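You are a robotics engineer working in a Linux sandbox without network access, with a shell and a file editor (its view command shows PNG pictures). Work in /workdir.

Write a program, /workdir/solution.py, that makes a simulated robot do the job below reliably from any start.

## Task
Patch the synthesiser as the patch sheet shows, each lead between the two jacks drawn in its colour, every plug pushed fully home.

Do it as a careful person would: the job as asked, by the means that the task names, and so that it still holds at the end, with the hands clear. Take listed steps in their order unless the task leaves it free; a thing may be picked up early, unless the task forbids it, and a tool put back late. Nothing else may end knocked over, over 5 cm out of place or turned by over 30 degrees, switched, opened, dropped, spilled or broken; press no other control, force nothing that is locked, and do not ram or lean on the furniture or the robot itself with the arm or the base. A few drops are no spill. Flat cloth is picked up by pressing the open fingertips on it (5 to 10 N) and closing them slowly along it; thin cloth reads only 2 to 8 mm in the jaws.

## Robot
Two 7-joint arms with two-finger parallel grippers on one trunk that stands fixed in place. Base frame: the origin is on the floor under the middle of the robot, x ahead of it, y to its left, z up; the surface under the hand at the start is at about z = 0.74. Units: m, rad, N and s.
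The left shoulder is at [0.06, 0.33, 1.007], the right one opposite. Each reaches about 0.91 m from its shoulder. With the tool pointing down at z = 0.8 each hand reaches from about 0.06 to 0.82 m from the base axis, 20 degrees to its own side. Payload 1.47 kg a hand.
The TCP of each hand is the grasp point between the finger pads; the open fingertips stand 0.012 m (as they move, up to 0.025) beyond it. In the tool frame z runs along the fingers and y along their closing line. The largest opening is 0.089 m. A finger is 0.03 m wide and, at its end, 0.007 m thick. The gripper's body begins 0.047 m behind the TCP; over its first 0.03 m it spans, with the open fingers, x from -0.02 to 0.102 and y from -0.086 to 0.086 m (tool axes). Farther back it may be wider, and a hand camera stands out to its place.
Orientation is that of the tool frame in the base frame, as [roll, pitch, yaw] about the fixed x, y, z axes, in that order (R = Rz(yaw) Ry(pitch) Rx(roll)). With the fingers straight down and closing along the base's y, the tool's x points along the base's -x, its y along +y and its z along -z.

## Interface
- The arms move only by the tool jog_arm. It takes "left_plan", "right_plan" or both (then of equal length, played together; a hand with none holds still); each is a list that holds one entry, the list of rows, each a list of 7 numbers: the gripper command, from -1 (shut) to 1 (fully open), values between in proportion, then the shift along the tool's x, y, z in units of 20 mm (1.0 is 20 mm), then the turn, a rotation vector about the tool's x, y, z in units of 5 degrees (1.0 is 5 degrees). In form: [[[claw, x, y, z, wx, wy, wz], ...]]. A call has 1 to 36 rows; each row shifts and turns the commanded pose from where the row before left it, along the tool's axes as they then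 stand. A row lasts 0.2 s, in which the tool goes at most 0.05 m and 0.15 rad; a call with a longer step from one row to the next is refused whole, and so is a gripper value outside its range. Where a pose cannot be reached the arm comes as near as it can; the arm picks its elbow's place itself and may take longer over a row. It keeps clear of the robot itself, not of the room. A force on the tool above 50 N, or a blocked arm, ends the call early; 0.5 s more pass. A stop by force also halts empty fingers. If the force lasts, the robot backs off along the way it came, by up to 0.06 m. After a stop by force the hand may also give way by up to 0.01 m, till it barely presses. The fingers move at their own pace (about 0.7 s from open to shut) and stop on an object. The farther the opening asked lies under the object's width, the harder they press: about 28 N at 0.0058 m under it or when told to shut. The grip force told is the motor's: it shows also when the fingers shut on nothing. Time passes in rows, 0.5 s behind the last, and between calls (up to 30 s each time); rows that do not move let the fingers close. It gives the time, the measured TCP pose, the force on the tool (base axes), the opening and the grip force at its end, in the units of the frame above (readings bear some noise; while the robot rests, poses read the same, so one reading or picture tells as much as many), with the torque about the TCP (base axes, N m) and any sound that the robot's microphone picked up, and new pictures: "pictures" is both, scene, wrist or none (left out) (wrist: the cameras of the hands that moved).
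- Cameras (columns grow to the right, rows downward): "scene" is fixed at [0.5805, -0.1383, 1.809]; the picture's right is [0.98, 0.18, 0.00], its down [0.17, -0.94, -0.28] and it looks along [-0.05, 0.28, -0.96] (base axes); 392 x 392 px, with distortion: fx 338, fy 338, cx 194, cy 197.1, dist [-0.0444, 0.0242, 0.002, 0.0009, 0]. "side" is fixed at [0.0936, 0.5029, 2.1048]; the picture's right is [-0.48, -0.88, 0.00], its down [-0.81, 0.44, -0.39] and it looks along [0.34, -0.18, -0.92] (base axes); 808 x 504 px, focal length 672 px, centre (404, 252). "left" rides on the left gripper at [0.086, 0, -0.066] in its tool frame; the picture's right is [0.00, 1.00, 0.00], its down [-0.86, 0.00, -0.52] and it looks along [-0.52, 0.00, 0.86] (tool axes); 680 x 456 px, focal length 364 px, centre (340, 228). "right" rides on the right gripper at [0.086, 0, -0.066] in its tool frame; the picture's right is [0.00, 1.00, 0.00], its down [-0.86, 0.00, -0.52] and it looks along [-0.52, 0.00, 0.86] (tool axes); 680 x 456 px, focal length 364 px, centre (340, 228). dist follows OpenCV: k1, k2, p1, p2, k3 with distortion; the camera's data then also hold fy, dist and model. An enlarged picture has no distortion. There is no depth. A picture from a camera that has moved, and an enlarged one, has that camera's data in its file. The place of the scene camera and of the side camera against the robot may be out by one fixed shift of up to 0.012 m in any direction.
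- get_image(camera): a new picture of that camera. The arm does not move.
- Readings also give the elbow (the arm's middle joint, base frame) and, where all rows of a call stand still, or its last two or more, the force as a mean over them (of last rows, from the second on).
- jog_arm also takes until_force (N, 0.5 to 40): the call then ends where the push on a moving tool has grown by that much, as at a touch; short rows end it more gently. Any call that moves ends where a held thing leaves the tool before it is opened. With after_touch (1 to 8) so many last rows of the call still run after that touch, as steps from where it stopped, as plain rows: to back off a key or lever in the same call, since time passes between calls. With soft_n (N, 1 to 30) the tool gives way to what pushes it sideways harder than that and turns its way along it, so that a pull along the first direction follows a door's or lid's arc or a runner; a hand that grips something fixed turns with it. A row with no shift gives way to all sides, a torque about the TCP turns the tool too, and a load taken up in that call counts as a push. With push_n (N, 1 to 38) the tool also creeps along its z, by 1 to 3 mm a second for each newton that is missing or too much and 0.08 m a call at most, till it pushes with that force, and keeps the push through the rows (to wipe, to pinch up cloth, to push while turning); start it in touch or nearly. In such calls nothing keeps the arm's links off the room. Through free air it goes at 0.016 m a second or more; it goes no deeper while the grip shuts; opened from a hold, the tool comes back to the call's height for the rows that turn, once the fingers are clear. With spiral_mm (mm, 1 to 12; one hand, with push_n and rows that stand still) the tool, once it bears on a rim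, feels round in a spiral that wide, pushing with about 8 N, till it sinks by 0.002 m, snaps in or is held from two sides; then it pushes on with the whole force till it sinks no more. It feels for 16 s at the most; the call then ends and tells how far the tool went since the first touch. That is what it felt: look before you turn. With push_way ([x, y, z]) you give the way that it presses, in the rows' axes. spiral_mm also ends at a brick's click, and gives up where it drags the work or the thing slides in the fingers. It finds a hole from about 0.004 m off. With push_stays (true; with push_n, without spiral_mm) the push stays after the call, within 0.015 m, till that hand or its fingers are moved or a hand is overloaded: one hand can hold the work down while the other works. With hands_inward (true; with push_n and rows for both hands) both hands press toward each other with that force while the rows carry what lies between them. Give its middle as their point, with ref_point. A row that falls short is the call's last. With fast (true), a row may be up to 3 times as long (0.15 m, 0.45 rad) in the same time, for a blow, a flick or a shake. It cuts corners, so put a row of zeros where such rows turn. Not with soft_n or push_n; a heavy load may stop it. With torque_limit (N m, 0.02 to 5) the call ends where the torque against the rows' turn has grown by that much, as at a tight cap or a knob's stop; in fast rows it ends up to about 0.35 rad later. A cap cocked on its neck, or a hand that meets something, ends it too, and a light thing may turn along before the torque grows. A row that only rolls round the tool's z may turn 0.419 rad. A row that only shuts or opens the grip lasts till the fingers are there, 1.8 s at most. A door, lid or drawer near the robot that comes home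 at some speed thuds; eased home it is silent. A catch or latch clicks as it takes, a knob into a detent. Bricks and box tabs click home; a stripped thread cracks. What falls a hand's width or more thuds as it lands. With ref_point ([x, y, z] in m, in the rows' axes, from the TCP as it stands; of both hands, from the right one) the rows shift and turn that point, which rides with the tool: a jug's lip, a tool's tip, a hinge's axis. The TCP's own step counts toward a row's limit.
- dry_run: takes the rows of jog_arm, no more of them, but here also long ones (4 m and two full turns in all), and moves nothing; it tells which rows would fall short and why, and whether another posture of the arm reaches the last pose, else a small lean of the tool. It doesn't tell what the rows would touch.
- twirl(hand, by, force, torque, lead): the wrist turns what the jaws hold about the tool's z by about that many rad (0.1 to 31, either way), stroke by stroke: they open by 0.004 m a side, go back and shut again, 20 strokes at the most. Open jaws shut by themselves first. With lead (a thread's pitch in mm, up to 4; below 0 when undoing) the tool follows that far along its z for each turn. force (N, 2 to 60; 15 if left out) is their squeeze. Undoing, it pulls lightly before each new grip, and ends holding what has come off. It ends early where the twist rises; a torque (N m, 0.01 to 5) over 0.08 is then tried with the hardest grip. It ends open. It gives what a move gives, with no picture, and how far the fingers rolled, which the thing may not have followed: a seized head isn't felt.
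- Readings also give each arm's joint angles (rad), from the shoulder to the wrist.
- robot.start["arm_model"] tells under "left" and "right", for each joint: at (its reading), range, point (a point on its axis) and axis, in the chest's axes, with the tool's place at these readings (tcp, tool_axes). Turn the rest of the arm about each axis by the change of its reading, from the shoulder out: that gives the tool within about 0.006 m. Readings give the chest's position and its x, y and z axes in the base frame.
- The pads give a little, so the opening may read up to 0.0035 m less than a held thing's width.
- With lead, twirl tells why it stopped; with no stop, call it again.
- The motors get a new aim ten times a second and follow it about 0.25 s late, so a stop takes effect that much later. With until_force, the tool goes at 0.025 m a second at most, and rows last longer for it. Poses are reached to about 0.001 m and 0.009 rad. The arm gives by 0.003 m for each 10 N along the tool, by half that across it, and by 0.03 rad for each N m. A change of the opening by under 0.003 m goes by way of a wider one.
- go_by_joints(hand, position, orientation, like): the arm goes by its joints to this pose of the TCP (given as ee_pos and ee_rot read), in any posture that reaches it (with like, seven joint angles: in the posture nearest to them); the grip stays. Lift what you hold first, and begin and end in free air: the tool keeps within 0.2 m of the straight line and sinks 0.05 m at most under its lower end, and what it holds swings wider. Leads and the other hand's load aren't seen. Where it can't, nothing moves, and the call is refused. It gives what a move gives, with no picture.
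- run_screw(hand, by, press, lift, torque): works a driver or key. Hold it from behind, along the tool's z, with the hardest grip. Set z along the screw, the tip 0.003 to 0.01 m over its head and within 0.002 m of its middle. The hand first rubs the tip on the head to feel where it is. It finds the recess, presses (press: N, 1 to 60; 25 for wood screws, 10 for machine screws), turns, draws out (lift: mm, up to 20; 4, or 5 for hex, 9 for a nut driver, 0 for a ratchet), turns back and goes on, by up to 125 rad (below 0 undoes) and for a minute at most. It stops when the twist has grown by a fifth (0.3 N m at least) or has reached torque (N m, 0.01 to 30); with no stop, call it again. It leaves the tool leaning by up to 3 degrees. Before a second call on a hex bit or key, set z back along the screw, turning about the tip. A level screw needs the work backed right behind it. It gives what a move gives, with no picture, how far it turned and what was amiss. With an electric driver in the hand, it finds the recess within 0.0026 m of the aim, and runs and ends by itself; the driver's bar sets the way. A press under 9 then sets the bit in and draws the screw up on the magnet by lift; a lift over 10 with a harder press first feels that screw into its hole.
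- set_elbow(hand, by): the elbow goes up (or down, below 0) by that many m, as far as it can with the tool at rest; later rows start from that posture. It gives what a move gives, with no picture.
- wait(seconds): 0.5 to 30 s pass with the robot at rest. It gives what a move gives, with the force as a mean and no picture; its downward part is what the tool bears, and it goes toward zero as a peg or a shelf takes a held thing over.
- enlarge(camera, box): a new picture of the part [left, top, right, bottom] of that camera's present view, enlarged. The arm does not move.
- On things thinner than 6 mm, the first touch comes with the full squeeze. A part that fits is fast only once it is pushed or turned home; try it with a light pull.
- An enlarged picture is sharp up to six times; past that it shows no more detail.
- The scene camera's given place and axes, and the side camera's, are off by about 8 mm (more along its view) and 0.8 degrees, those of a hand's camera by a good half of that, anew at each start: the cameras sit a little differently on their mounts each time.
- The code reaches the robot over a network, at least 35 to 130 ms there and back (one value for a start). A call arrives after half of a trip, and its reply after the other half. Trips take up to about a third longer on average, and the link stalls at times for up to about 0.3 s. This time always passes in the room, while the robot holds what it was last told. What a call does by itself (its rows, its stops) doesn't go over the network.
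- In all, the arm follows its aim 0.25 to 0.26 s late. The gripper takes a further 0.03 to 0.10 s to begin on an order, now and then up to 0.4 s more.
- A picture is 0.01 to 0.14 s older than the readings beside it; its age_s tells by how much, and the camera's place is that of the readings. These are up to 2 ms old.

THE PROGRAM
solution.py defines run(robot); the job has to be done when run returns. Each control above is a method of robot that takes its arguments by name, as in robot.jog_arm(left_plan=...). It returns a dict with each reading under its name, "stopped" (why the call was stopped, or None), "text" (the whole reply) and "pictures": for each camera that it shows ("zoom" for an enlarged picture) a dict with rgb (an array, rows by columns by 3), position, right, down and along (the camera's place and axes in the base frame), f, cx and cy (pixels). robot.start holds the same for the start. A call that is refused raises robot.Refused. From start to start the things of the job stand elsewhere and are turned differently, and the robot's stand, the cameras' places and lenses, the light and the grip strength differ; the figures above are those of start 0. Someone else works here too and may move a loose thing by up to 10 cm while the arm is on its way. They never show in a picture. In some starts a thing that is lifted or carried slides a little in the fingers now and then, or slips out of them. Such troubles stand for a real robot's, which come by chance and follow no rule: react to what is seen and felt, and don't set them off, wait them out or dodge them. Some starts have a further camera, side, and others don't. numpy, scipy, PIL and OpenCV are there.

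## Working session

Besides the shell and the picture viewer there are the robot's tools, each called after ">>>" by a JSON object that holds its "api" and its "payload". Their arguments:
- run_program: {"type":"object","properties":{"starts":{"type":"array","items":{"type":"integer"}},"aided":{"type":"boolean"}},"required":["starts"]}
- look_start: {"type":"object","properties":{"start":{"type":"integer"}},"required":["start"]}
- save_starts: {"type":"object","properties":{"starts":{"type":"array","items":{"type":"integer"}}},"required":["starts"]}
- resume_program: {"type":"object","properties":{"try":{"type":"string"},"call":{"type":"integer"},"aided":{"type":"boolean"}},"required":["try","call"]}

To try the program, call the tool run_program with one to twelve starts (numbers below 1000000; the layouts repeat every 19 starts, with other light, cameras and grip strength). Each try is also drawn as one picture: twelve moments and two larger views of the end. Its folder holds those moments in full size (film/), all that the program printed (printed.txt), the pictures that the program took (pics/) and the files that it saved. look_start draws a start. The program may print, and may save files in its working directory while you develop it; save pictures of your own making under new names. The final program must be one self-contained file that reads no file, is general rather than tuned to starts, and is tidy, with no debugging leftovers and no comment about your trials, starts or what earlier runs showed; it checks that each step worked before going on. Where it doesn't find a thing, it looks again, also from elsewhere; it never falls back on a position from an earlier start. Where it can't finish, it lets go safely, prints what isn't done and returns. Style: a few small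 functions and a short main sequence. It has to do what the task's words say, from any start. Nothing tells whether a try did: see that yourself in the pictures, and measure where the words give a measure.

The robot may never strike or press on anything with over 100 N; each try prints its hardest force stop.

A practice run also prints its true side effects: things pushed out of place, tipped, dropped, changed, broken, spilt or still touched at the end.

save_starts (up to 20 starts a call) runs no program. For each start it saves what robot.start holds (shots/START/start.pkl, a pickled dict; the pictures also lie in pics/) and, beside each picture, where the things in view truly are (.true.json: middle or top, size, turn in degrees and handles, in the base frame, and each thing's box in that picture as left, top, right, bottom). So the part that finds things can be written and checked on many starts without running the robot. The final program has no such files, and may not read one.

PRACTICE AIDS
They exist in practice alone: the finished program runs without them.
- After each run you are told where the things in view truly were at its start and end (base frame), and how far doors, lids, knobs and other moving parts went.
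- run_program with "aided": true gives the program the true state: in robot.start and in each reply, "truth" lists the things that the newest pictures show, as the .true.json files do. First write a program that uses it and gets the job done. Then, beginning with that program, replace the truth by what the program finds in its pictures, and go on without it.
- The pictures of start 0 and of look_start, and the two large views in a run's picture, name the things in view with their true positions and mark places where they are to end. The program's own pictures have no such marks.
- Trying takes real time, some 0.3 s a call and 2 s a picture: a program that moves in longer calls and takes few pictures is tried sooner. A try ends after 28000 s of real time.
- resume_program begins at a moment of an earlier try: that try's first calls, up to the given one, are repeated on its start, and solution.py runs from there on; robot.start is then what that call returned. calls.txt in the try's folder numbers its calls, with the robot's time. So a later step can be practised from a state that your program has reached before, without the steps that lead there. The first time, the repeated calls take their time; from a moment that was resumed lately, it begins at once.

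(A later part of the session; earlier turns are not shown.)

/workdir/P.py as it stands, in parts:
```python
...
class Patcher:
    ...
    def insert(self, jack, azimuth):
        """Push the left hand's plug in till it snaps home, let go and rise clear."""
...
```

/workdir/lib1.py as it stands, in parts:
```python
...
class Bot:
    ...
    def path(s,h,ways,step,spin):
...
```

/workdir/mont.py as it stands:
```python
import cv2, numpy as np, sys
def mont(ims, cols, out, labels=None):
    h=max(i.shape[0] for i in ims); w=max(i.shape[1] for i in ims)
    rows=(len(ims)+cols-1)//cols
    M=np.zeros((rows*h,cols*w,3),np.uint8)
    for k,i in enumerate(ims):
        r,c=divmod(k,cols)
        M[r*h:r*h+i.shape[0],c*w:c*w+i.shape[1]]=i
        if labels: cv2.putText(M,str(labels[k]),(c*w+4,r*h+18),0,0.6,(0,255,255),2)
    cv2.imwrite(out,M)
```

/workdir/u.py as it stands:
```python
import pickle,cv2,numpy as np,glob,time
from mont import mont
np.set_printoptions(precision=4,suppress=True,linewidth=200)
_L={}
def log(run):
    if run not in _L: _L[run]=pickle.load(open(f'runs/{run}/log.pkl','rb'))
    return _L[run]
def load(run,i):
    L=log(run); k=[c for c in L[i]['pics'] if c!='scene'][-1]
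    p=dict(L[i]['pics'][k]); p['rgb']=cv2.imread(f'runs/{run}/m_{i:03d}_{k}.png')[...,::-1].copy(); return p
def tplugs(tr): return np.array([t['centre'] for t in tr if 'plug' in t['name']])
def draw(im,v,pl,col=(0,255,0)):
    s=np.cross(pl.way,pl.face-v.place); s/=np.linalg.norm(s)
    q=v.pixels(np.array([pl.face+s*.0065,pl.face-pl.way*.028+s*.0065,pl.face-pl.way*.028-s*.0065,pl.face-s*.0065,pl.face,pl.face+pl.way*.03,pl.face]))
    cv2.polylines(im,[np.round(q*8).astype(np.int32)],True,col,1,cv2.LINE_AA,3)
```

```bash
cd /workdir && cat sm.py && cat lg.py && python3 sm.py 011 14
```

```text
# sm.py NNN : summary of all starts of a run
import sys,glob,re
from u import *
for d in sorted(glob.glob(f'runs/{sys.argv[1]}_*'),key=lambda x:int(re.findall(r'\d+',x)[-1])):
    run=d[5:]
    try: L=log(run)
    except Exception as e: print(run,'no log'); continue
    cal=[r for r in L if r['name']=='calibrate']; S=cal[-1]['out'][0][0] if cal else np.zeros(3)
    mv=[(i,r) for i,r in enumerate(L) if 'left_elbow' in r]
    e=max((r['left_elbow'][1]-S[1],i) for i,r in mv)
    print(f"== {run} S=({S[0]:.2f},{S[1]:.2f}) n={len(L)} t={mv[-1][1]['time_s']:.0f} real={sum(r['real'] for _,r in mv)/60:.0f}min elbow {e[0]:.3f}@{e[1]}", open(d+'/printed.txt').read().strip().replace('\n',' / ')[-150:])
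    out=[]; lead=''
    for i,r in enumerate(L):
        if r['name']=='note' and r['who']=='lead': lead=r['out'][0]
        w=r['who'].replace('patch_lead.','').replace('advance.','')
        if r['name']=='MISHAP': out.append(f"{i} {lead} {w}: {r['out'][0][:90]}")
        if r['name']=='ERR' and 'Mishap' not in r['text']: out.append(f"{i} {lead} {w} ERR {r['text'].strip().splitlines()[-1][:150]}")
        if r['name']=='find_nut' and 'insert' in w and (r['out'] is None or np.linalg.norm(r['out']-r['args'][1])>.0015): out.append(f"{i} {lead} nut "+('None' if r['out'] is None else str(((r['out']-r['args'][1])*1000).round(1))))
        if 'opts' in r:
            for l in r['text'].split('\n'):
                if 'leant' in l or 'left the' in l or 'first touch' in l or (l.startswith('heard') and 'snap' not in l) or 'short' in l: out.append(f"{i} {lead} {w}: {l[:110]}")
    print('\n'.join('   '+o for o in out[:int(sys.argv[2]) if len(sys.argv)>2 else 14]))
# lg.py RUN [from [to]] : compact log
import sys,glob
from u import *
from scipy.spatial.transform import Rotation as Rot
def f(v,n=3): return '('+','.join('%.*f'%(n,x) for x in v)+')'
def line(L,i,run=None):
    r=L[i]; n=r['name']; s=f"{i} {r['who']}"
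    if n=='find_plug':
        face,way,fit=r['out']; s+=f" PLUG {r['args'][1]} fit {fit:.2f} {f(face)} way {f(way,2)}"
        tr=L[r['args'][0][-1][1]].get('truth')
        if tr:
            T=tplugs(tr)
            if len(T):
                e=T-(face-.005*way); e=e[np.linalg.norm(e,axis=1).argmin()]*1000
                if np.linalg.norm(e)<28: s+=' truth-est '+f(e,1)
        return s
    if n=='find_nut': return s+' NUT '+('None' if r['out'] is None else f((r['out']-r['args'][1])*1000,1))
    if n=='calibrate': return s+' CAL '+f(r['out'][0][0],4)
    if n in('read_sheet','note','MISHAP'): return s+' '+n+' '+str(r['out']).replace('array','').replace(' ','')[:200]
    if n=='ERR': return s+' ERR '+r['text'].strip().split('\n')[-1][:300]
    if n=='colour_cast': return None
    if n in('get_image','enlarge'): return None
    s+=f" t={r['time_s']:.0f} r{r['real']:.0f}"
    hs=[h for h in('left','right') if h+'_plan' in r['opts'] or r['opts'].get('hand')==h]
    for h in hs:
        s+=f" {h[0].upper()}{f(r[h+'_ee_pos'])} w{r[h+'_grip_width']*1000:.1f}"
        F=r[h+'_force']
        if np.linalg.norm(F)>2.5: s+=' F'+f(F,0)
        if '-q' in sys.argv: s+=' q'+f(r[h+'_joint angles'][2:],1)
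    ex=[l for l in r['text'].split('\n') if l and not l.startswith(('left','right','chest','time','truth','head','stops so far','hardest press'))]
    if ex: s+=' '+' | '.join('TOUCH' if 'as much as was asked' in l else l for l in ex)[:200]
    return s
if __name__=='__main__':
    a=[x for x in sys.argv[1:] if x!='-q']
    run=glob.glob('runs/'+a[0])[0][5:]; L=log(run)
    lo=int(a[1]) if len(a)>1 else 0; lo=lo if lo>=0 else max(len(L)+lo,0); hi=int(a[2]) if len(a)>2 else len(L)
    for i in range(lo,min(hi,len(L))):
        s=line(L,i)
        if s: print(s.replace('patch_lead.','').replace('advance.',''))
== 011_start2 S=(0.57,0.16) n=542 t=823 real=21min elbow 0.211@299 leads 8 mishaps 0
   70 white insert.push: the left tool went since the first touch: [-0.0005, 0.0, -0.028]
   87 white insert.push: the left tool went since the first touch: [0.0, -0.0007, -0.023]
   130 red insert.push: the left tool went since the first touch: [0.0005, -0.0001, -0.0249]
   132 red insert.move: heard: pop
   147 red insert.push: the left tool went since the first touch: [0.0001, -0.0004, -0.0217]
   197 purple insert.push: the left tool went since the first touch: [-0.0005, 0.0001, -0.0223]
   214 purple insert.push: the left tool went since the first touch: [-0.0001, -0.0011, -0.0216]
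   264 yellow insert.push: the left tool went since the first touch: [-0.0002, 0.0, -0.0249]
   281 yellow insert.push: the left tool went since the first touch: [0.0, -0.0006, -0.0287]
   332 blue insert.push: the left tool went since the first touch: [-0.0001, -0.0002, -0.0245]
   349 blue insert.push: the left tool went since the first touch: [-0.0002, -0.0001, -0.0269]
   390 green nut None
   392 green insert.push: the left tool went since the first touch: [0.0004, 0.0015, -0.0392]
   409 green insert.push: the left tool went since the first touch: [-0.0002, -0.0009, -0.0189]
== 011_start4 S=(0.53,0.14) n=543 t=812 real=20min elbow 0.230@297 leads 8 mishaps 0
   70 white insert.push: the left tool went since the first touch: [0.0, 0.0006, -0.0124]
   87 white insert.push: the left tool went since the first touch: [0.0001, -0.0004, -0.0126]
   128 red nut None
   130 red insert.push: the left tool went since the first touch: [-0.0018, 0.0012, -0.029]
   147 red insert.push: the left tool went since the first touch: [0.0, 0.0001, -0.0122]
   196 purple nut [-1.2 -1.   0. ]
   198 purple insert.push: the left tool went since the first touch: [-0.0023, 0.0001, -0.0293]
   215 purple insert.push: the left tool went since the first touch: [-0.0002, -0.0002, -0.0125]
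   263 yellow nut [-1.  -1.3  0. ]
   265 yellow insert.push: the left tool went since the first touch: [-0.002, 0.0005, -0.0284]
   282 yellow insert.push: the left tool went since the first touch: [0.0005, -0.0003, -0.0179]
   332 blue insert.push: the left tool went since the first touch: [0.0004, -0.0001, -0.0182]
   349 blue insert.push: the left tool went since the first touch: [0.0003, -0.0003, -0.0125]
   392 green insert.push: the left tool went since the first touch: [0.0013, 0.0001, -0.0181]
== 011_start6 S=(0.53,0.17) n=564 t=846 real=21min elbow 0.195@315 leads 8 mishaps 2
   62 white catch: the white lead's loose plug was lost from sight
   69 white catch: the white lead's loose plug was lost from sight
   84 white insert.push: the left tool went since the first touch: [0.0002, -0.0002, -0.022]
   101 white insert.push: the left tool went since the first touch: [-0.0001, -0.0001, -0.0143]
   144 red insert.push: the left tool went since the first touch: [0.0, 0.0, -0.0136]
   161 red insert.push: the left tool went since the first touch: [-0.0005, -0.0001, -0.023]
   211 purple insert.push: the left tool went since the first touch: [0.0002, -0.0004, -0.0175]
   228 purple insert.push: the left tool went since the first touch: [-0.0002, -0.0006, -0.0137]
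   281 yellow insert.push: the left tool went since the first touch: [-0.0014, -0.0002, -0.038]
   298 yellow insert.push: the left tool went since the first touch: [-0.001, -0.0003, -0.0174]
   348 blue insert.push: the left tool went since the first touch: [0.0001, -0.0005, -0.0271]
   365 blue insert.push: the left tool went since the first touch: [-0.0004, 0.0, -0.0289]
   411 green insert.push: the left tool went since the first touch: [0.0006, 0.0, -0.0211]
   428 green insert.push: the left tool went since the first touch: [0.0002, -0.0007, -0.0135]
== 011_start7 S=(0.53,0.19) n=742 t=1455 real=45min elbow 0.198@386 . / The pink lead is not patched: a plug did not go home. / The orange lead is not patched: the left hand fell short of its goal. / leads 1 mishaps 35
   68 white nut [-2.2 -1.7  0. ]
   70 white insert.push: the left tool went since the first touch: [-0.0009, 0.0003, -0.0297]
   87 white insert.push: the left tool went since the first touch: [-0.0014, -0.0003, -0.0284]
   128 red nut [-1.8 -1.5  0. ]
   130 red insert.push: the left tool went since the first touch: [-0.0007, -0.0002, -0.0281]
   145 red nut None
   147 red insert.push: the left tool went since the first touch: [0.0014, 0.0069, -0.0015]
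   149 red insert: a plug did not go home
   154 red nut None
   156 red insert.push: the left tool went since the first touch: [-0.0037, -0.0053, -0.0005]
   158 red insert: a plug did not go home
   163 red nut None
   165 red insert.push: the left tool went since the first touch: [0.0003, 0.0066, -0.001]
   167 red insert: a plug did not go home
== 011_start9 S=(0.58,0.14) n=560 t=878 real=23min elbow 0.229@312 leads 8 mishaps 1
   70 white insert.push: the left tool went since the first touch: [-0.0001, 0.0002, -0.0156]
   87 white insert.push: the left tool went since the first touch: [0.0001, 0.0, -0.0134]
   133 red insert.push: the left tool went since the first touch: [0.0003, -0.0001, -0.0201]
   150 red insert.push: the left tool went since the first touch: [0.0006, -0.0004, -0.0162]
   200 purple insert.push: the left tool went since the first touch: [0.0004, 0.0001, -0.0155]
   217 purple insert.push: the left tool went since the first touch: [-0.0001, -0.0003, -0.0137]
   268 yellow insert.push: the left tool went since the first touch: [0.0008, 0.0, -0.0162]
   271 yellow insert: a plug did not go home
   278 yellow insert.push: the left tool went since the first touch: [0.0006, -0.0007, -0.0175]
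   295 yellow insert.push: the left tool went since the first touch: [0.0002, -0.0009, -0.0143]
   345 blue insert.push: the left tool went since the first touch: [0.0005, -0.0002, -0.0199]
   362 blue insert.push: the left tool went since the first touch: [0.0, -0.0005, -0.013]
   403 green nut None
   405 green insert.push: the left tool went since the first touch: [0.0011, -0.0001, -0.0201]
== 011_start10 S=(0.58,0.15) n=627 t=1033 real=28min elbow 0.217@340 ead is not patched: the left hand fell short of its goal. / The orange lead is not patched: the left hand fell short of its goal. / leads 6 mishaps 10
   70 white insert.push: the left tool went since the first touch: [-0.0011, 0.0005, -0.0125]
   87 white insert.push: the left tool went since the first touch: [0.0028, -0.0052, -0.0015]
   89 white insert: a plug did not go home
   96 white insert.push: the left tool went since the first touch: [0.0008, -0.0063, -0.0032]
   98 white insert: a plug did not go home
   105 white insert.push: the left tool went since the first touch: [0.0058, -0.0013, -0.0062]
   108 white insert: a plug did not go home
   115 white insert.push: the left tool went since the first touch: [-0.001, 0.0064, -0.0015]
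   118 white insert: a plug did not go home
   125 white insert.push: the left tool went since the first touch: [-0.0066, 0.0005, -0.0001]
   128 white insert.move: the left hand fell short of its goal
   129 white let_go.grip: heard: thud
   172 red insert.push: the left tool went since the first touch: [0.0002, 0.0001, -0.0124]
   189 red insert.push: the left tool went since the first touch: [0.0001, -0.0005, -0.0123]
== 011_start12 S=(0.56,0.09) n=549 t=828 real=20min elbow 0.265@161 leads 8 mishaps 2
   68 white nut [-1.8 -1.   0. ]
   70 white insert.push: the left tool went since the first touch: [-0.0023, 0.0008, -0.0293]
   87 white insert.push: the left tool went since the first touch: [0.0001, -0.0001, -0.0123]
   130 red insert.push: the left tool went since the first touch: [-0.0008, 0.0002, -0.0284]
   147 red insert.push: the left tool went since the first touch: [-0.0001, -0.0005, -0.0126]
   195 purple nut [-2.  -1.5  0. ]
   197 purple insert.push: the left tool went since the first touch: [-0.0006, -0.0003, -0.0286]
   214 purple insert.push: the left tool went since the first touch: [-0.0001, -0.0003, -0.0126]
   262 yellow nut [-1.2 -1.3  0. ]
   264 yellow insert.push: the left tool went since the first touch: [-0.0012, -0.0002, -0.0286]
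   281 yellow insert.push: the left tool went since the first touch: [0.0004, -0.0001, -0.0122]
   331 blue insert.push: the left tool went since the first touch: [-0.0012, -0.0012, -0.0292]
   348 blue insert.push: the left tool went since the first touch: [0.0001, -0.0001, -0.0175]
   391 green insert.push: the left tool went since the first touch: [0.0004, -0.0006, -0.0168]
== 011_start13 S=(0.52,0.14) n=528 t=802 real=18min elbow 0.226@289 tched: the pink lead is no longer where it was seen. / The orange lead is not patched: the orange lead's loose plug was not seen. / leads 5 mishaps 15
   70 white insert.push: the left tool went since the first touch: [-0.0006, 0.0006, -0.0282]
   87 white insert.push: the left tool went since the first touch: [-0.0002, -0.0004, -0.0182]
   130 red insert.push: the left tool went since the first touch: [-0.0006, 0.0007, -0.0284]
   147 red insert.push: the left tool went since the first touch: [-0.0011, -0.0001, -0.0134]
   198 purple insert.push: the left tool went since the first touch: [-0.0008, 0.0, -0.0134]
   215 purple insert.push: the left tool went since the first touch: [-0.0015, 0.001, -0.0289]
   254 yellow catch: the yellow lead's loose plug was not seen
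   258 yellow catch: the yellow lead's loose plug was not seen
   262 yellow catch: the yellow lead's loose plug was not seen
   266 yellow catch: the yellow lead's loose plug was not seen
   270 yellow catch: the yellow lead's loose plug was not seen
   324 blue insert.push: the left tool went since the first touch: [0.0005, -0.0001, -0.0128]
   341 blue insert.push: the left tool went since the first touch: [0.0, -0.0003, -0.0125]
   384 green insert.push: the left tool went since the first touch: [0.0, 0.0002, -0.0182]
```

```bash
cd /workdir && python3 - <<'E'
s=open('sm.py').read()
s=s.replace("""if 'leant' in l or 'left the' in l or 'first touch' in l or (l""","""if 'first touch' in l:
                    v=np.array(eval(l[l.index('['):]))*1000
                    if 'snap' not in r['text'] or v[2]<-31 or np.hypot(v[0],v[1])>3: out.append(f"{i} {lead} went {v.round(1)} {'snap' if 'snap' in r['text'] else 'NOSNAP'}")
                elif 'leant' in l or 'left the' in l or (l""")
s=s.replace("np.linalg.norm(r['out']-r['args'][1])>.0015","np.linalg.norm(r['out']-r['args'][1])>.003")
open('sm.py','w').write(s)
E
python3 sm.py 011 22 | grep -v "did not go home$" | cut -c1-150
```

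```text
== 011_start2 S=(0.57,0.16) n=542 t=823 real=21min elbow 0.211@299 leads 8 mishaps 0
   132 red insert.move: heard: pop
   390 green nut None
   392 green went [  0.4   1.5 -39.2] snap
   452 pink went [ -1.1  -0.3 -34.5] snap
   519 orange went [ -1.3  -0.8 -32.6] snap
== 011_start4 S=(0.53,0.14) n=543 t=812 real=20min elbow 0.230@297 leads 8 mishaps 0
   128 red nut None
== 011_start6 S=(0.53,0.17) n=564 t=846 real=21min elbow 0.195@315 leads 8 mishaps 2
   62 white catch: the white lead's loose plug was lost from sight
   69 white catch: the white lead's loose plug was lost from sight
   281 yellow went [ -1.4  -0.2 -38. ] snap
== 011_start7 S=(0.53,0.19) n=742 t=1455 real=45min elbow 0.198@386 . / The pink lead is not patched: a plug did not go home. / The orange lead is not
   145 red nut None
   147 red went [ 1.4  6.9 -1.5] NOSNAP
   154 red nut None
   156 red went [-3.7 -5.3 -0.5] NOSNAP
   163 red nut None
   165 red went [ 0.3  6.6 -1. ] NOSNAP
   172 red nut None
   174 red went [-6.6 -1.3 -0.5] NOSNAP
   181 red nut None
   183 red went [-6.6  1.2 -1. ] NOSNAP
   234 purple nut None
   236 purple went [-3.6 -4.5 -1.2] NOSNAP
   243 purple nut None
   245 purple went [ 0.7 -3.4 -0.9] NOSNAP
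   252 purple nut None
== 011_start9 S=(0.58,0.14) n=560 t=878 real=23min elbow 0.229@312 leads 8 mishaps 1
   268 yellow went [  0.8   0.  -16.2] NOSNAP
   403 green nut None
   465 pink went [  0.2   0.3 -17.3] NOSNAP
== 011_start10 S=(0.58,0.15) n=627 t=1033 real=28min elbow 0.217@340 ead is not patched: the left hand fell short of its goal. / The orange lead is no
   87 white went [ 2.8 -5.2 -1.5] NOSNAP
   96 white went [ 0.8 -6.3 -3.2] NOSNAP
   105 white went [ 5.8 -1.3 -6.2] NOSNAP
   115 white went [-1.   6.4 -1.5] NOSNAP
   125 white went [-6.6  0.5 -0.1] NOSNAP
   128 white insert.move: the left hand fell short of its goal
   129 white let_go.grip: heard: thud
   372 blue nut None
   579 orange went [ 0.5  6.6 -0.5] NOSNAP
   588 orange went [-5.9 -1.1 -3.1] NOSNAP
   595 orange nut None
   597 orange went [ 2.1 -5.6 -6.8] NOSNAP
   605 orange nut [3.2 0.5 0. ]
   607 orange went [ 0.2  1.6 -7. ] NOSNAP
== 011_start12 S=(0.56,0.09) n=549 t=828 real=20min elbow 0.265@161 leads 8 mishaps 2
   440 pink catch: the pink lead's loose plug was not seen
   444 pink catch: the pink lead's loose plug was not seen
== 011_start13 S=(0.52,0.14) n=528 t=802 real=18min elbow 0.226@289 tched: the pink lead is no longer where it was seen. / The orange lead is not patc
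   254 yellow catch: the yellow lead's loose plug was not seen
   258 yellow catch: the yellow lead's loose plug was not seen
   262 yellow catch: the yellow lead's loose plug was not seen
   266 yellow catch: the yellow lead's loose plug was not seen
   270 yellow catch: the yellow lead's loose plug was not seen
   415 pink fetch: the pink lead is no longer where it was seen
   427 pink fetch: the pink lead is no longer where it was seen
   439 pink fetch: the pink lead is no longer where it was seen
   451 pink fetch: the pink lead is no longer where it was seen
   463 pink fetch: the pink lead is no longer where it was seen
   503 orange catch: the orange lead's loose plug was not seen
   507 orange catch: the orange lead's loose plug was not seen
   511 orange catch: the orange lead's loose plug was not seen
   515 orange catch: the orange lead's loose plug was not seen
   519 orange catch: the orange lead's loose plug was not seen
```

```bash
cd /workdir && python3 lg.py 011_start7 0 150 | cut -c1-210 | grep -v "^[0-9]* survey.*move" | sed -n '1,10p;55,200p'; cat show.py; cat u.py | head -50
```

```text
8 survey.swing t=12 r2 L(0.556,0.419,0.932) w29.4
15 survey CAL (0.5292,0.1855,0.7900)
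24 survey read_sheet {'purple':[0,7],'white':[1,5],'yellow':[3,11],'red':[4,8],'blue':[6,14],'pink':[9,16],'green':[10,13],'orange':[12,17]}
28 lead note ('white',)
29 fetch.search.lying_plug PLUG white fit 0.24 (0.665,0.606,0.801) way (-0.62,-0.78,0.05)
30 fetch.search.lying_plug PLUG white fit 0.75 (0.615,-0.116,0.752) way (-0.99,0.04,-0.13) truth-est (-2.5,-0.8,1.5)
31 search.rise.move t=34 r5 L(0.556,0.419,1.010) w29.4
32 search.rise.move t=35 r2 R(0.585,-0.162,1.008) w29.6
33 fetch.search.swing t=38 r3 L(0.499,0.205,1.081) w29.4
34 fetch.search.swing t=38 r1 R(0.584,-0.160,1.020) w29.6
87 insert.push t=117 r8 L(0.568,0.260,0.825) w12.9 the left tool went since the first touch: [-0.0014, -0.0003, -0.0284] | heard: snap | stopped in row 3 (left hand): it sank and bears again, or is held from tw
88 insert.grip t=118 r2 L(0.569,0.260,0.825) w25.5
89 insert.move t=120 r4 L(0.570,0.262,1.025) w25.5
90 lead note ('red',)
91 fetch.search.lying_plug PLUG red fit 0.00 (0.630,0.311,0.776) way (-0.09,-0.99,-0.08)
92 fetch.search.lying_plug PLUG red fit 0.76 (0.611,-0.220,0.755) way (-1.00,0.00,-0.03) truth-est (0.5,-0.5,-1.5)
93 fetch.search.swing t=126 r3 L(0.499,0.205,1.080) w25.5
94 fetch.search.swing t=127 r1 R(0.585,-0.160,1.020) w35.0
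95 fetch.search.move t=128 r1 R(0.584,-0.159,0.931) w35.0
97 fetch.search.lying_plug PLUG red fit 0.78 (0.618,-0.224,0.744) way (-0.99,-0.04,-0.15) truth-est (-5.7,2.9,9.1)
98 fetch.search.lying_plug PLUG red fit 0.76 (0.610,-0.253,0.759) way (-1.00,0.01,-0.00) truth-est (2.5,-2.1,-4.9)
99 fetch.move t=134 r3 R(0.588,-0.252,0.837) w22.7
101 fetch PLUG red fit 0.77 (0.611,-0.254,0.756) way (-1.00,0.01,-0.01) truth-est (0.7,-0.5,-1.8)
102 fetch.move t=138 r2 R(0.590,-0.256,0.787) w22.7
103 fetch.feel t=140 r1 R(0.591,-0.256,0.773) w22.7 TOUCH
104 fetch.move t=141 r1 R(0.592,-0.256,0.775) w22.7
105 fetch.pinch.grip t=142 r1 R(0.592,-0.256,0.775) w6.5
106 fetch.move t=144 r4 R(0.590,-0.254,1.103) w6.5
107 present.move t=149 r7 R(0.639,-0.101,1.154) w6.5
108 take.swing t=151 r7 L(0.552,-0.089,1.254) w25.5
109 take.move t=152 r3 L(0.566,-0.090,1.234) w39.6
111 take PLUG red fit 0.82 (0.619,-0.080,1.161) way (0.94,-0.02,-0.34) truth-est (1.0,-0.9,-0.1)
112 take.move t=155 r5 L(0.586,-0.078,1.173) w39.6
113 take.pinch.grip t=156 r2 L(0.586,-0.079,1.173) w12.7 F(0,-2,1)
114 take.grip t=158 r3 R(0.639,-0.101,1.154) w34.7
115 take.move t=159 r2 R(0.639,-0.154,1.154) w34.7
116 catch.move t=161 r4 L(0.586,-0.084,1.236) w12.7 R(0.543,-0.177,0.937) w69.8
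118 catch PLUG red fit 0.86 (0.543,-0.070,0.963) way (0.04,0.11,-0.99) truth-est (1.7,-4.3,-2.3)
119 catch.move t=163 r4 R(0.542,-0.118,0.941) w69.8
121 catch PLUG red fit 0.83 (0.545,-0.073,0.964) way (0.06,0.10,-0.99) truth-est (0.5,-2.5,-3.9)
122 catch.pinch_shaft.move t=165 r4 R(0.548,-0.081,0.939) w69.8
123 pinch_shaft.pinch.grip t=167 r2 R(0.548,-0.081,0.939) w6.0
124 move t=170 r10 L(0.530,0.260,1.025) w12.7 R(0.443,0.104,0.901) w6.0
125 insert note [([0.5297,0.2605,0.79]),[([0.,-0.,0.0345]),([-0.0031,-0.,1.]),1.0],[115]]
126 insert.move t=172 r7 L(0.530,0.259,0.869) w12.7
128 insert NUT (-1.8,-1.5,0.0)
129 insert.move t=173 r4 L(0.530,0.261,0.858) w12.7
130 insert.push t=178 r18 L(0.530,0.261,0.826) w12.7 the left tool went since the first touch: [-0.0007, -0.0002, -0.0281] | heard: snap | stopped in row 3 (left hand): it sank and bears again, or is held from 
131 insert.grip t=179 r3 L(0.530,0.260,0.827) w25.1
132 insert.move t=181 r8 L(0.531,0.258,1.024) w25.4
133 take.swing t=187 r8 L(0.444,0.122,1.034) w25.4
134 take.move t=188 r1 L(0.444,0.124,1.008) w39.8
136 take PLUG red fit 0.77 (0.448,0.117,0.918) way (-0.36,-0.45,-0.82) truth-est (-0.7,0.9,0.6)
137 take.move t=191 r3 L(0.460,0.132,0.946) w39.8
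138 take.pinch.grip t=192 r4 L(0.460,0.132,0.946) w12.8
139 take.grip t=193 r2 R(0.444,0.104,0.902) w34.9
140 take.move t=194 r2 R(0.483,0.066,0.901) w34.9
141 move t=198 r7 L(0.568,0.209,0.965) w12.8 R(0.509,-0.237,1.021) w34.9
142 insert note [([0.5674,0.2102,0.79]),[([-0.0002,-0.,0.034]),([-0.0022,-0.,1.]),1.0],[-60]]
143 insert.move t=199 r3 L(0.567,0.211,0.868) w12.8
145 insert NUT None
146 insert.move t=200 r2 L(0.568,0.210,0.857) w12.8
147 insert.push t=218 r31 L(0.570,0.217,0.852) w12.8 F(-5,0,9) the left tool went since the first touch: [0.0014, 0.0069, -0.0015]
148 insert.move t=220 r4 L(0.567,0.211,0.961) w12.8
149 insert MISHAP ('aplugdidnotgohome',)
import sys, glob
from mont import *
d=glob.glob(f'runs/{sys.argv[1]}*')[0]+'/'
sc=float(sys.argv[2]); cols=int(sys.argv[3]); fs=sys.argv[4:]
ims=[]
for f in fs:
    g=glob.glob(d+'m_'+f+'*')+glob.glob(d+'pics/'+f+'*.png')+glob.glob(d+f+'*')
    im=cv2.imread(g[0]); s=sc*456/im.shape[0]; ims.append(cv2.resize(im,None,fx=s,fy=s,interpolation=cv2.INTER_AREA))
mont(ims,cols,'v/a.png',fs)
import pickle,cv2,numpy as np,glob,time
from mont import mont
np.set_printoptions(precision=4,suppress=True,linewidth=200)
_L={}
def log(run):
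    if run not in _L: _L[run]=pickle.load(open(f'runs/{run}/log.pkl','rb'))
    return _L[run]
def load(run,i):
    L=log(run); k=[c for c in L[i]['pics'] if c!='scene'][-1]
    p=dict(L[i]['pics'][k]); p['rgb']=cv2.imread(f'runs/{run}/m_{i:03d}_{k}.png')[...,::-1].copy(); return p
def tplugs(tr): return np.array([t['centre'] for t in tr if 'plug' in t['name']])
def draw(im,v,pl,col=(0,255,0)):
    s=np.cross(pl.way,pl.face-v.place); s/=np.linalg.norm(s)
    q=v.pixels(np.array([pl.face+s*.0065,pl.face-pl.way*.028+s*.0065,pl.face-pl.way*.028-s*.0065,pl.face-s*.0065,pl.face,pl.face+pl.way*.03,pl.face]))
    cv2.polylines(im,[np.round(q*8).astype(np.int32)],True,col,1,cv2.LINE_AA,3)
```

```bash
cd /workdir && python3 show.py 011_start7 1 2 127 144 153 233
```

```text
(no output)
```

View /workdir/v/a.png

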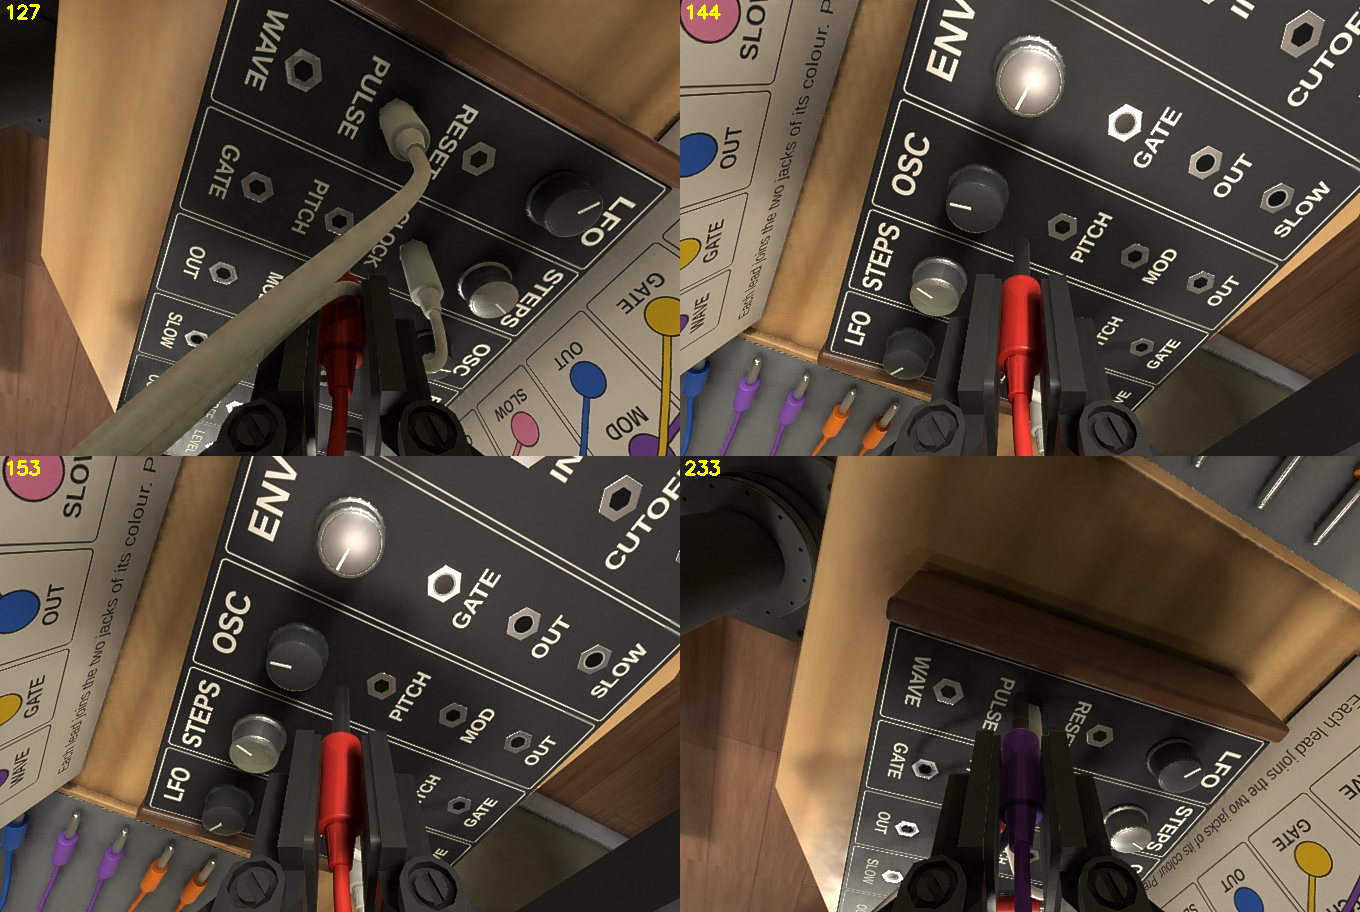

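```bash
cd /workdir && cat > mvd.py <<'E'
# mvd.py RUN from to : truth of things by call (non-cable)
import sys
from u import *
run=sys.argv[1]; L=log(run)
for i in range(int(sys.argv[2]),int(sys.argv[3])):
    r=L[i]
    if r.get('truth') and r['pics']:
        print(i,r['who'][-20:],[ (t['name'][-5:],np.round(t['centre'],3).tolist()) for t in r['truth'] if 'cable' not in t['name'] or ('plug' in t['name'] and abs(t['centre'][2]-.795)<.004)])
E
python3 mvd.py 011_start7 60 160 | cut -c1-400; python3 - <<'E'
import sys; sys.path.insert(0,'/workdir')
from u import *
L=log('011_start7')
for i in range(124,147):
    r=L[i]
    if 'left_force' in r: print(i,r['who'][-16:],np.round(r['left_force']),np.round(r['right_force']),r.get('heard'),r['stopped'] and r['stopped'][:30], [l for l in r['text'].split('\n') if l.startswith(('hardest','stops'))])
E
```

```text
60 advance.catch.look []
67 advance.insert.look []
75 advance.take.look [(' plug', [0.529, 0.31, 0.795])]
84 advance.insert.look [(' plug', [0.529, 0.31, 0.795])]
96 fetch.search.look [(' plug', [0.567, 0.26, 0.795]), (' plug', [0.529, 0.31, 0.795])]
100 advance.fetch.look [(' plug', [0.567, 0.26, 0.795]), (' plug', [0.529, 0.31, 0.795])]
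110 advance.take.look [(' plug', [0.567, 0.26, 0.795]), (' plug', [0.529, 0.31, 0.795])]
117 advance.catch.look [(' plug', [0.567, 0.26, 0.795]), (' plug', [0.529, 0.31, 0.795])]
120 advance.catch.look [(' plug', [0.567, 0.26, 0.795]), (' plug', [0.529, 0.31, 0.795])]
127 advance.insert.look [(' plug', [0.567, 0.26, 0.795]), (' plug', [0.529, 0.31, 0.795])]
135 advance.take.look [(' plug', [0.545, 0.252, 0.795]), (' plug', [0.502, 0.298, 0.795]), (' plug', [0.507, 0.249, 0.795])]
144 advance.insert.look [(' plug', [0.545, 0.252, 0.795]), (' plug', [0.502, 0.298, 0.795]), (' plug', [0.507, 0.249, 0.795])]
153 advance.insert.look [(' plug', [0.545, 0.252, 0.795]), (' plug', [0.502, 0.298, 0.795]), (' plug', [0.507, 0.249, 0.795])]
124 ead.advance.move [ 0. -0. -0.] [0. 0. 1.] None None []
126 ance.insert.move [-1. -0.  0.] [0. 1. 0.] None None []
129 ance.insert.move [-0. -1.  0.] [ 1. -0. -0.] None None []
130 ance.insert.push [-1. -0.  1.] [-0. -1.  0.] snap stopped in row 3 (left hand):  []
131 ance.insert.grip [-0.  0.  2.] [-0. -0.  0.] None None []
132 ance.insert.move [ 0.  1. -0.] [-1. -1. -0.] None None []
133 vance.take.swing [-1.  0.  0.] [0. 0. 0.] None None []
134 dvance.take.move [-1. -1.  0.] [-1.  1.  0.] None None []
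137 dvance.take.move [-0. -0.  0.] [-0.  0. -1.] None None []
138 take.pinch.grip [-1.  1. -1.] [ 0. -0.  0.] None None []
139 dvance.take.grip [ 0.  0. -0.] [-0.  0. -0.] None None []
140 dvance.take.move [-0. -0. -0.] [-0.  1.  1.] None None []
141 ead.advance.move [0. 0. 0.] [ 1. -0. -0.] None None []
143 ance.insert.move [-1.  0. -1.] [ 0.  0. -0.] None None []
146 ance.insert.move [ 1.  1. -0.] [-0.  0. -0.] None None []
```

```bash
cd /workdir && ls runs/011_start7 | grep -v "^m_"; cat runs/011_start7/printed.txt | head; ls runs/011_start7/film
```

```text
calls.txt
film
film.png
log.pkl
pics
printed.txt
solution.py
The red lead is not patched: a plug did not go home.
The purple lead is not patched: a plug did not go home.
The yellow lead is not patched: a plug did not go home.
The blue lead is not patched: a plug did not go home.
The green lead is not patched: a plug did not go home.
The pink lead is not patched: a plug did not go home.
The orange lead is not patched: the left hand fell short of its goal.
leads 1 mishaps 35
00_0s.png
01_40s.png
02_77s.png
03_118s.png
04_170s.png
05_287s.png
06_467s.png
07_668s.png
08_890s.png
09_1050s.png
10_1232s.png
11_1455s.png
```

```bash
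cd /workdir && python3 lg.py 011_start2 124 150 | cut -c1-170; python3 - <<'E'
import sys; sys.path.insert(0,'/workdir')
from u import *
ims=[cv2.imread(f'runs/011_start{s}/m_{i}_left.png') for s,i in ((2,127),(2,135),(7,127),(7,135))]
mont(ims,2,'v/a.png',['2:127','2:135','7:127','7:135'])
L=log('011_start2'); print(L[132]['text'][:1500].split('truth')[0])
E
```

```text
124 move t=175 r8 L(0.570,0.239,1.024) w12.6 R(0.479,0.084,0.902) w5.9
125 insert note [([0.568,0.2388,0.7904]),[([0.0009,-0.,0.035]),([0.0048,0.,1.]),1.0],[115]]
126 insert.move t=178 r9 L(0.569,0.238,0.872) w12.6
128 insert NUT (0.0,-0.8,0.0)
129 insert.move t=179 r8 L(0.569,0.238,0.857) w12.6
130 insert.push t=184 r21 L(0.568,0.237,0.819) w12.6 the left tool went since the first touch: [0.0005, -0.0001, -0.0249] | heard: snap | stopped in row 3 (left hand): it
131 insert.grip t=185 r3 L(0.568,0.235,0.820) w24.3 F(-4,-1,3)
132 insert.move t=188 r8 L(0.569,0.237,1.017) w25.6 heard: pop
133 take.swing t=194 r8 L(0.481,0.102,1.034) w25.6
134 take.move t=195 r1 L(0.482,0.104,1.009) w39.6
136 take PLUG red fit 0.74 (0.484,0.099,0.921) way (-0.40,-0.41,-0.82) truth-est (0.2,0.5,-0.2)
137 take.move t=198 r3 L(0.498,0.113,0.950) w39.6
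138 take.pinch.grip t=200 r2 L(0.498,0.113,0.950) w12.7
139 take.grip t=201 r2 R(0.479,0.084,0.902) w34.6
140 take.move t=202 r2 R(0.515,0.042,0.902) w34.6
141 move t=206 r7 L(0.607,0.186,0.966) w12.7 R(0.545,-0.256,1.020) w34.6
142 insert note [([0.6051,0.1881,0.7904]),[([-0.0005,0.,0.0346]),([0.0022,0.,1.]),1.0],[-60]]
143 insert.move t=207 r3 L(0.605,0.188,0.869) w12.7
145 insert NUT (-0.5,-0.3,0.0)
146 insert.move t=208 r2 L(0.605,0.187,0.859) w12.7
147 insert.push t=214 r12 L(0.606,0.187,0.815) w12.7 the left tool went since the first touch: [0.0001, -0.0004, -0.0217] | heard: snap | stopped in row 3 (left hand): it
148 insert.grip t=215 r2 L(0.607,0.187,0.815) w25.5
149 insert.move t=218 r3 L(0.605,0.188,1.015) w25.5
time_s: 188.1
left_ee_pos: [0.5685, 0.237, 1.0171]
left_ee_rot: [3.14, 0.006, 2.014]
left_force: [0.8, -1.0, -0.4]
left_moment: [-0.01, -0.03, 0.01]
left_grip_width: 0.0256
left_finger_force: 0.0
left_joint angles: [0.37, 0.133, -0.206, 1.742, 0.031, 1.267, 2.171]
left_elbow: [0.1483, 0.305, 1.2896]
right_ee_pos: [0.4793, 0.0843, 0.9023]
right_ee_rot: [1.576, 0.96, -2.442]
right_force: [0.2, 0.3, 1.1]
right_moment: [0.0, 0.03, -0.02]
right_grip_width: 0.0059
right_finger_force: 18.8
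right_joint angles: [0.22, 0.948, 0.182, 1.396, 1.208, 1.733, 1.412]
right_elbow: [0.3211, -0.261, 1.1364]
left joints allow a turn about the tool's z of: [5.236, -0.873]
chest position: [0.0001, -0.0, 1.007]
chest axes: [[1.0, 0.0, 0.0], [0.0, 1.0, 0.0], [0.0, 0.0, 1.0]]
heard: pop
```

View /workdir/v/a.png

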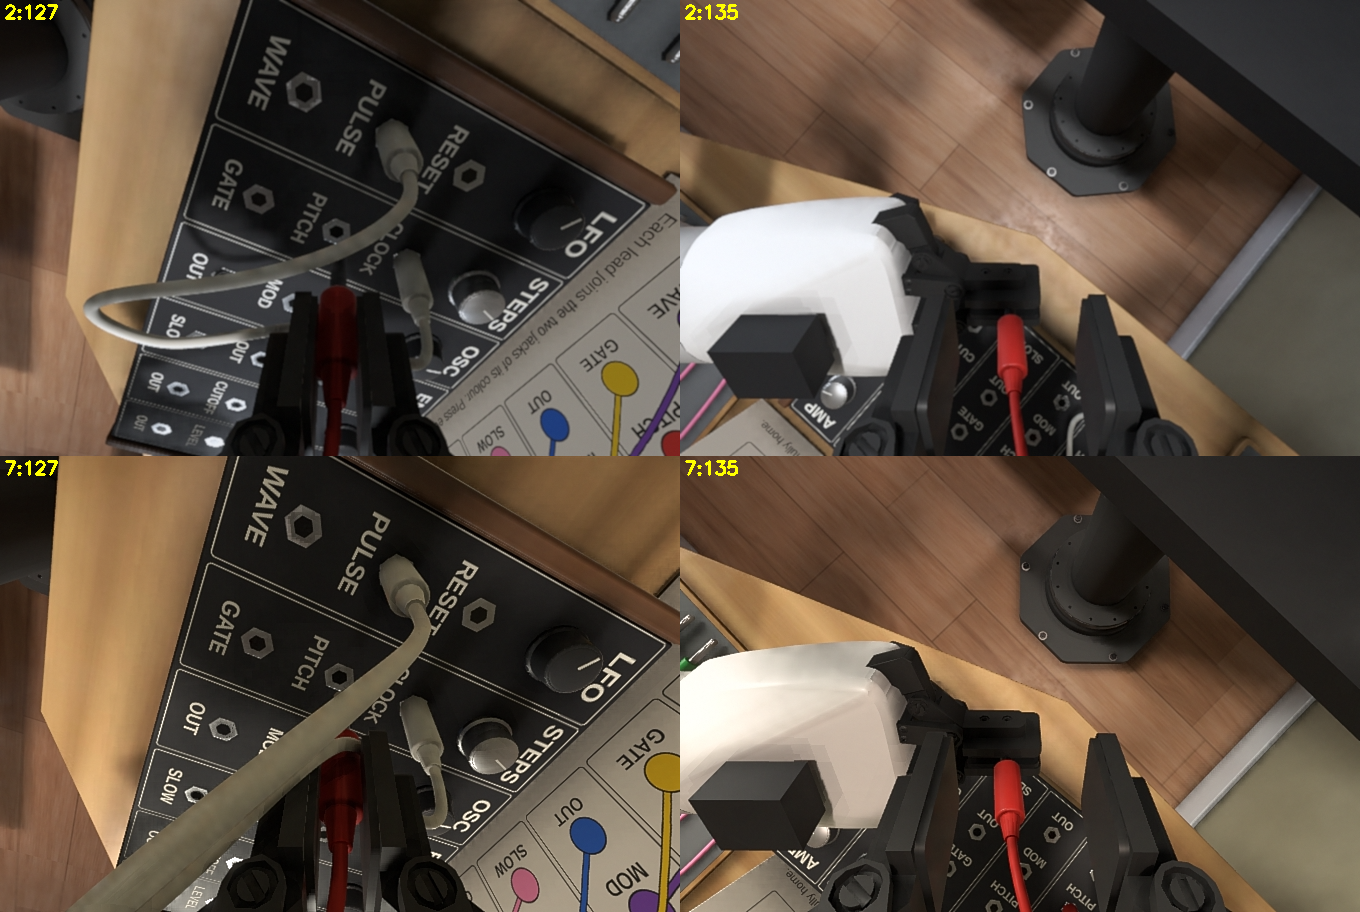

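```bash
cd /workdir && python3 lg.py 011_start10 71 100 | cut -c1-190; python3 - <<'E'
import sys; sys.path.insert(0,'/workdir')
from u import *
ims=[cv2.imread(glob.glob(f'runs/011_start{s}/m_{i:03d}_*.png')[0]) for s,i in ((10,75),(10,84),(10,93),(10,102))]
mont(ims,2,'v/a.png',['75','84','93','102'])
L=log('011_start10')
for i in (75,84,93,102): print(i,tplugs(L[i]['truth'])[:2].tolist(), L[i]['left_ee_pos'])
E
```

```text
71 insert.grip t=101 r3 L(0.575,0.270,0.825) w25.6
72 insert.move t=103 r5 L(0.575,0.271,1.024) w25.6
73 take.swing t=108 r5 L(0.490,0.132,1.037) w25.6
74 take.move t=109 r1 L(0.490,0.132,1.011) w39.8
76 take PLUG white fit 0.77 (0.493,0.128,0.923) way (-0.38,-0.43,-0.82) truth-est (0.5,0.9,-0.4)
77 take.move t=112 r3 L(0.506,0.143,0.952) w39.8
78 take.pinch.grip t=113 r2 L(0.506,0.143,0.952) w12.6
79 take.grip t=115 r2 R(0.488,0.114,0.905) w34.7
80 take.move t=116 r2 R(0.523,0.071,0.905) w34.7
81 move t=120 r7 L(0.613,0.221,0.966) w12.6 R(0.554,-0.274,1.020) w34.7
82 insert note [([0.613,0.2201,0.7906]),[([-0.0001,0.,0.0348]),([0.0029,-0.,1.]),1.0],[-60]]
83 insert.move t=121 r3 L(0.612,0.219,0.870) w12.6
85 insert NUT (-0.2,0.5,0.0)
86 insert.move t=122 r2 L(0.613,0.219,0.858) w12.6
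87 insert.push t=140 r30 L(0.617,0.215,0.853) w12.6 F(2,2,8) the left tool went since the first touch: [0.0028, -0.0052, -0.0015]
88 insert.move t=142 r4 L(0.611,0.219,0.959) w12.6
89 insert MISHAP ('aplugdidnotgohome',)
90 move t=143 r1 L(0.614,0.219,0.965) w12.6 R(0.555,-0.275,1.021) w34.7
91 insert note [([0.613,0.2201,0.7906]),[([-0.0001,0.,0.0348]),([0.0029,-0.,1.]),1.0],[-60]]
92 insert.move t=144 r2 L(0.613,0.220,0.870) w12.6
94 insert NUT (-0.5,0.5,0.0)
95 insert.move t=145 r2 L(0.613,0.219,0.859) w12.6
96 insert.push t=163 r40 L(0.614,0.213,0.850) w12.6 F(3,2,8) the left tool went since the first touch: [0.0008, -0.0063, -0.0032]
97 insert.move t=165 r8 L(0.611,0.219,0.958) w12.6
98 insert MISHAP ('aplugdidnotgohome',)
99 move t=166 r2 L(0.613,0.220,0.966) w12.6 R(0.555,-0.274,1.020) w34.7Traceback (most recent call last):
  File "<stdin>", line 6, in <module>
KeyError: 'left_ee_pos'
```

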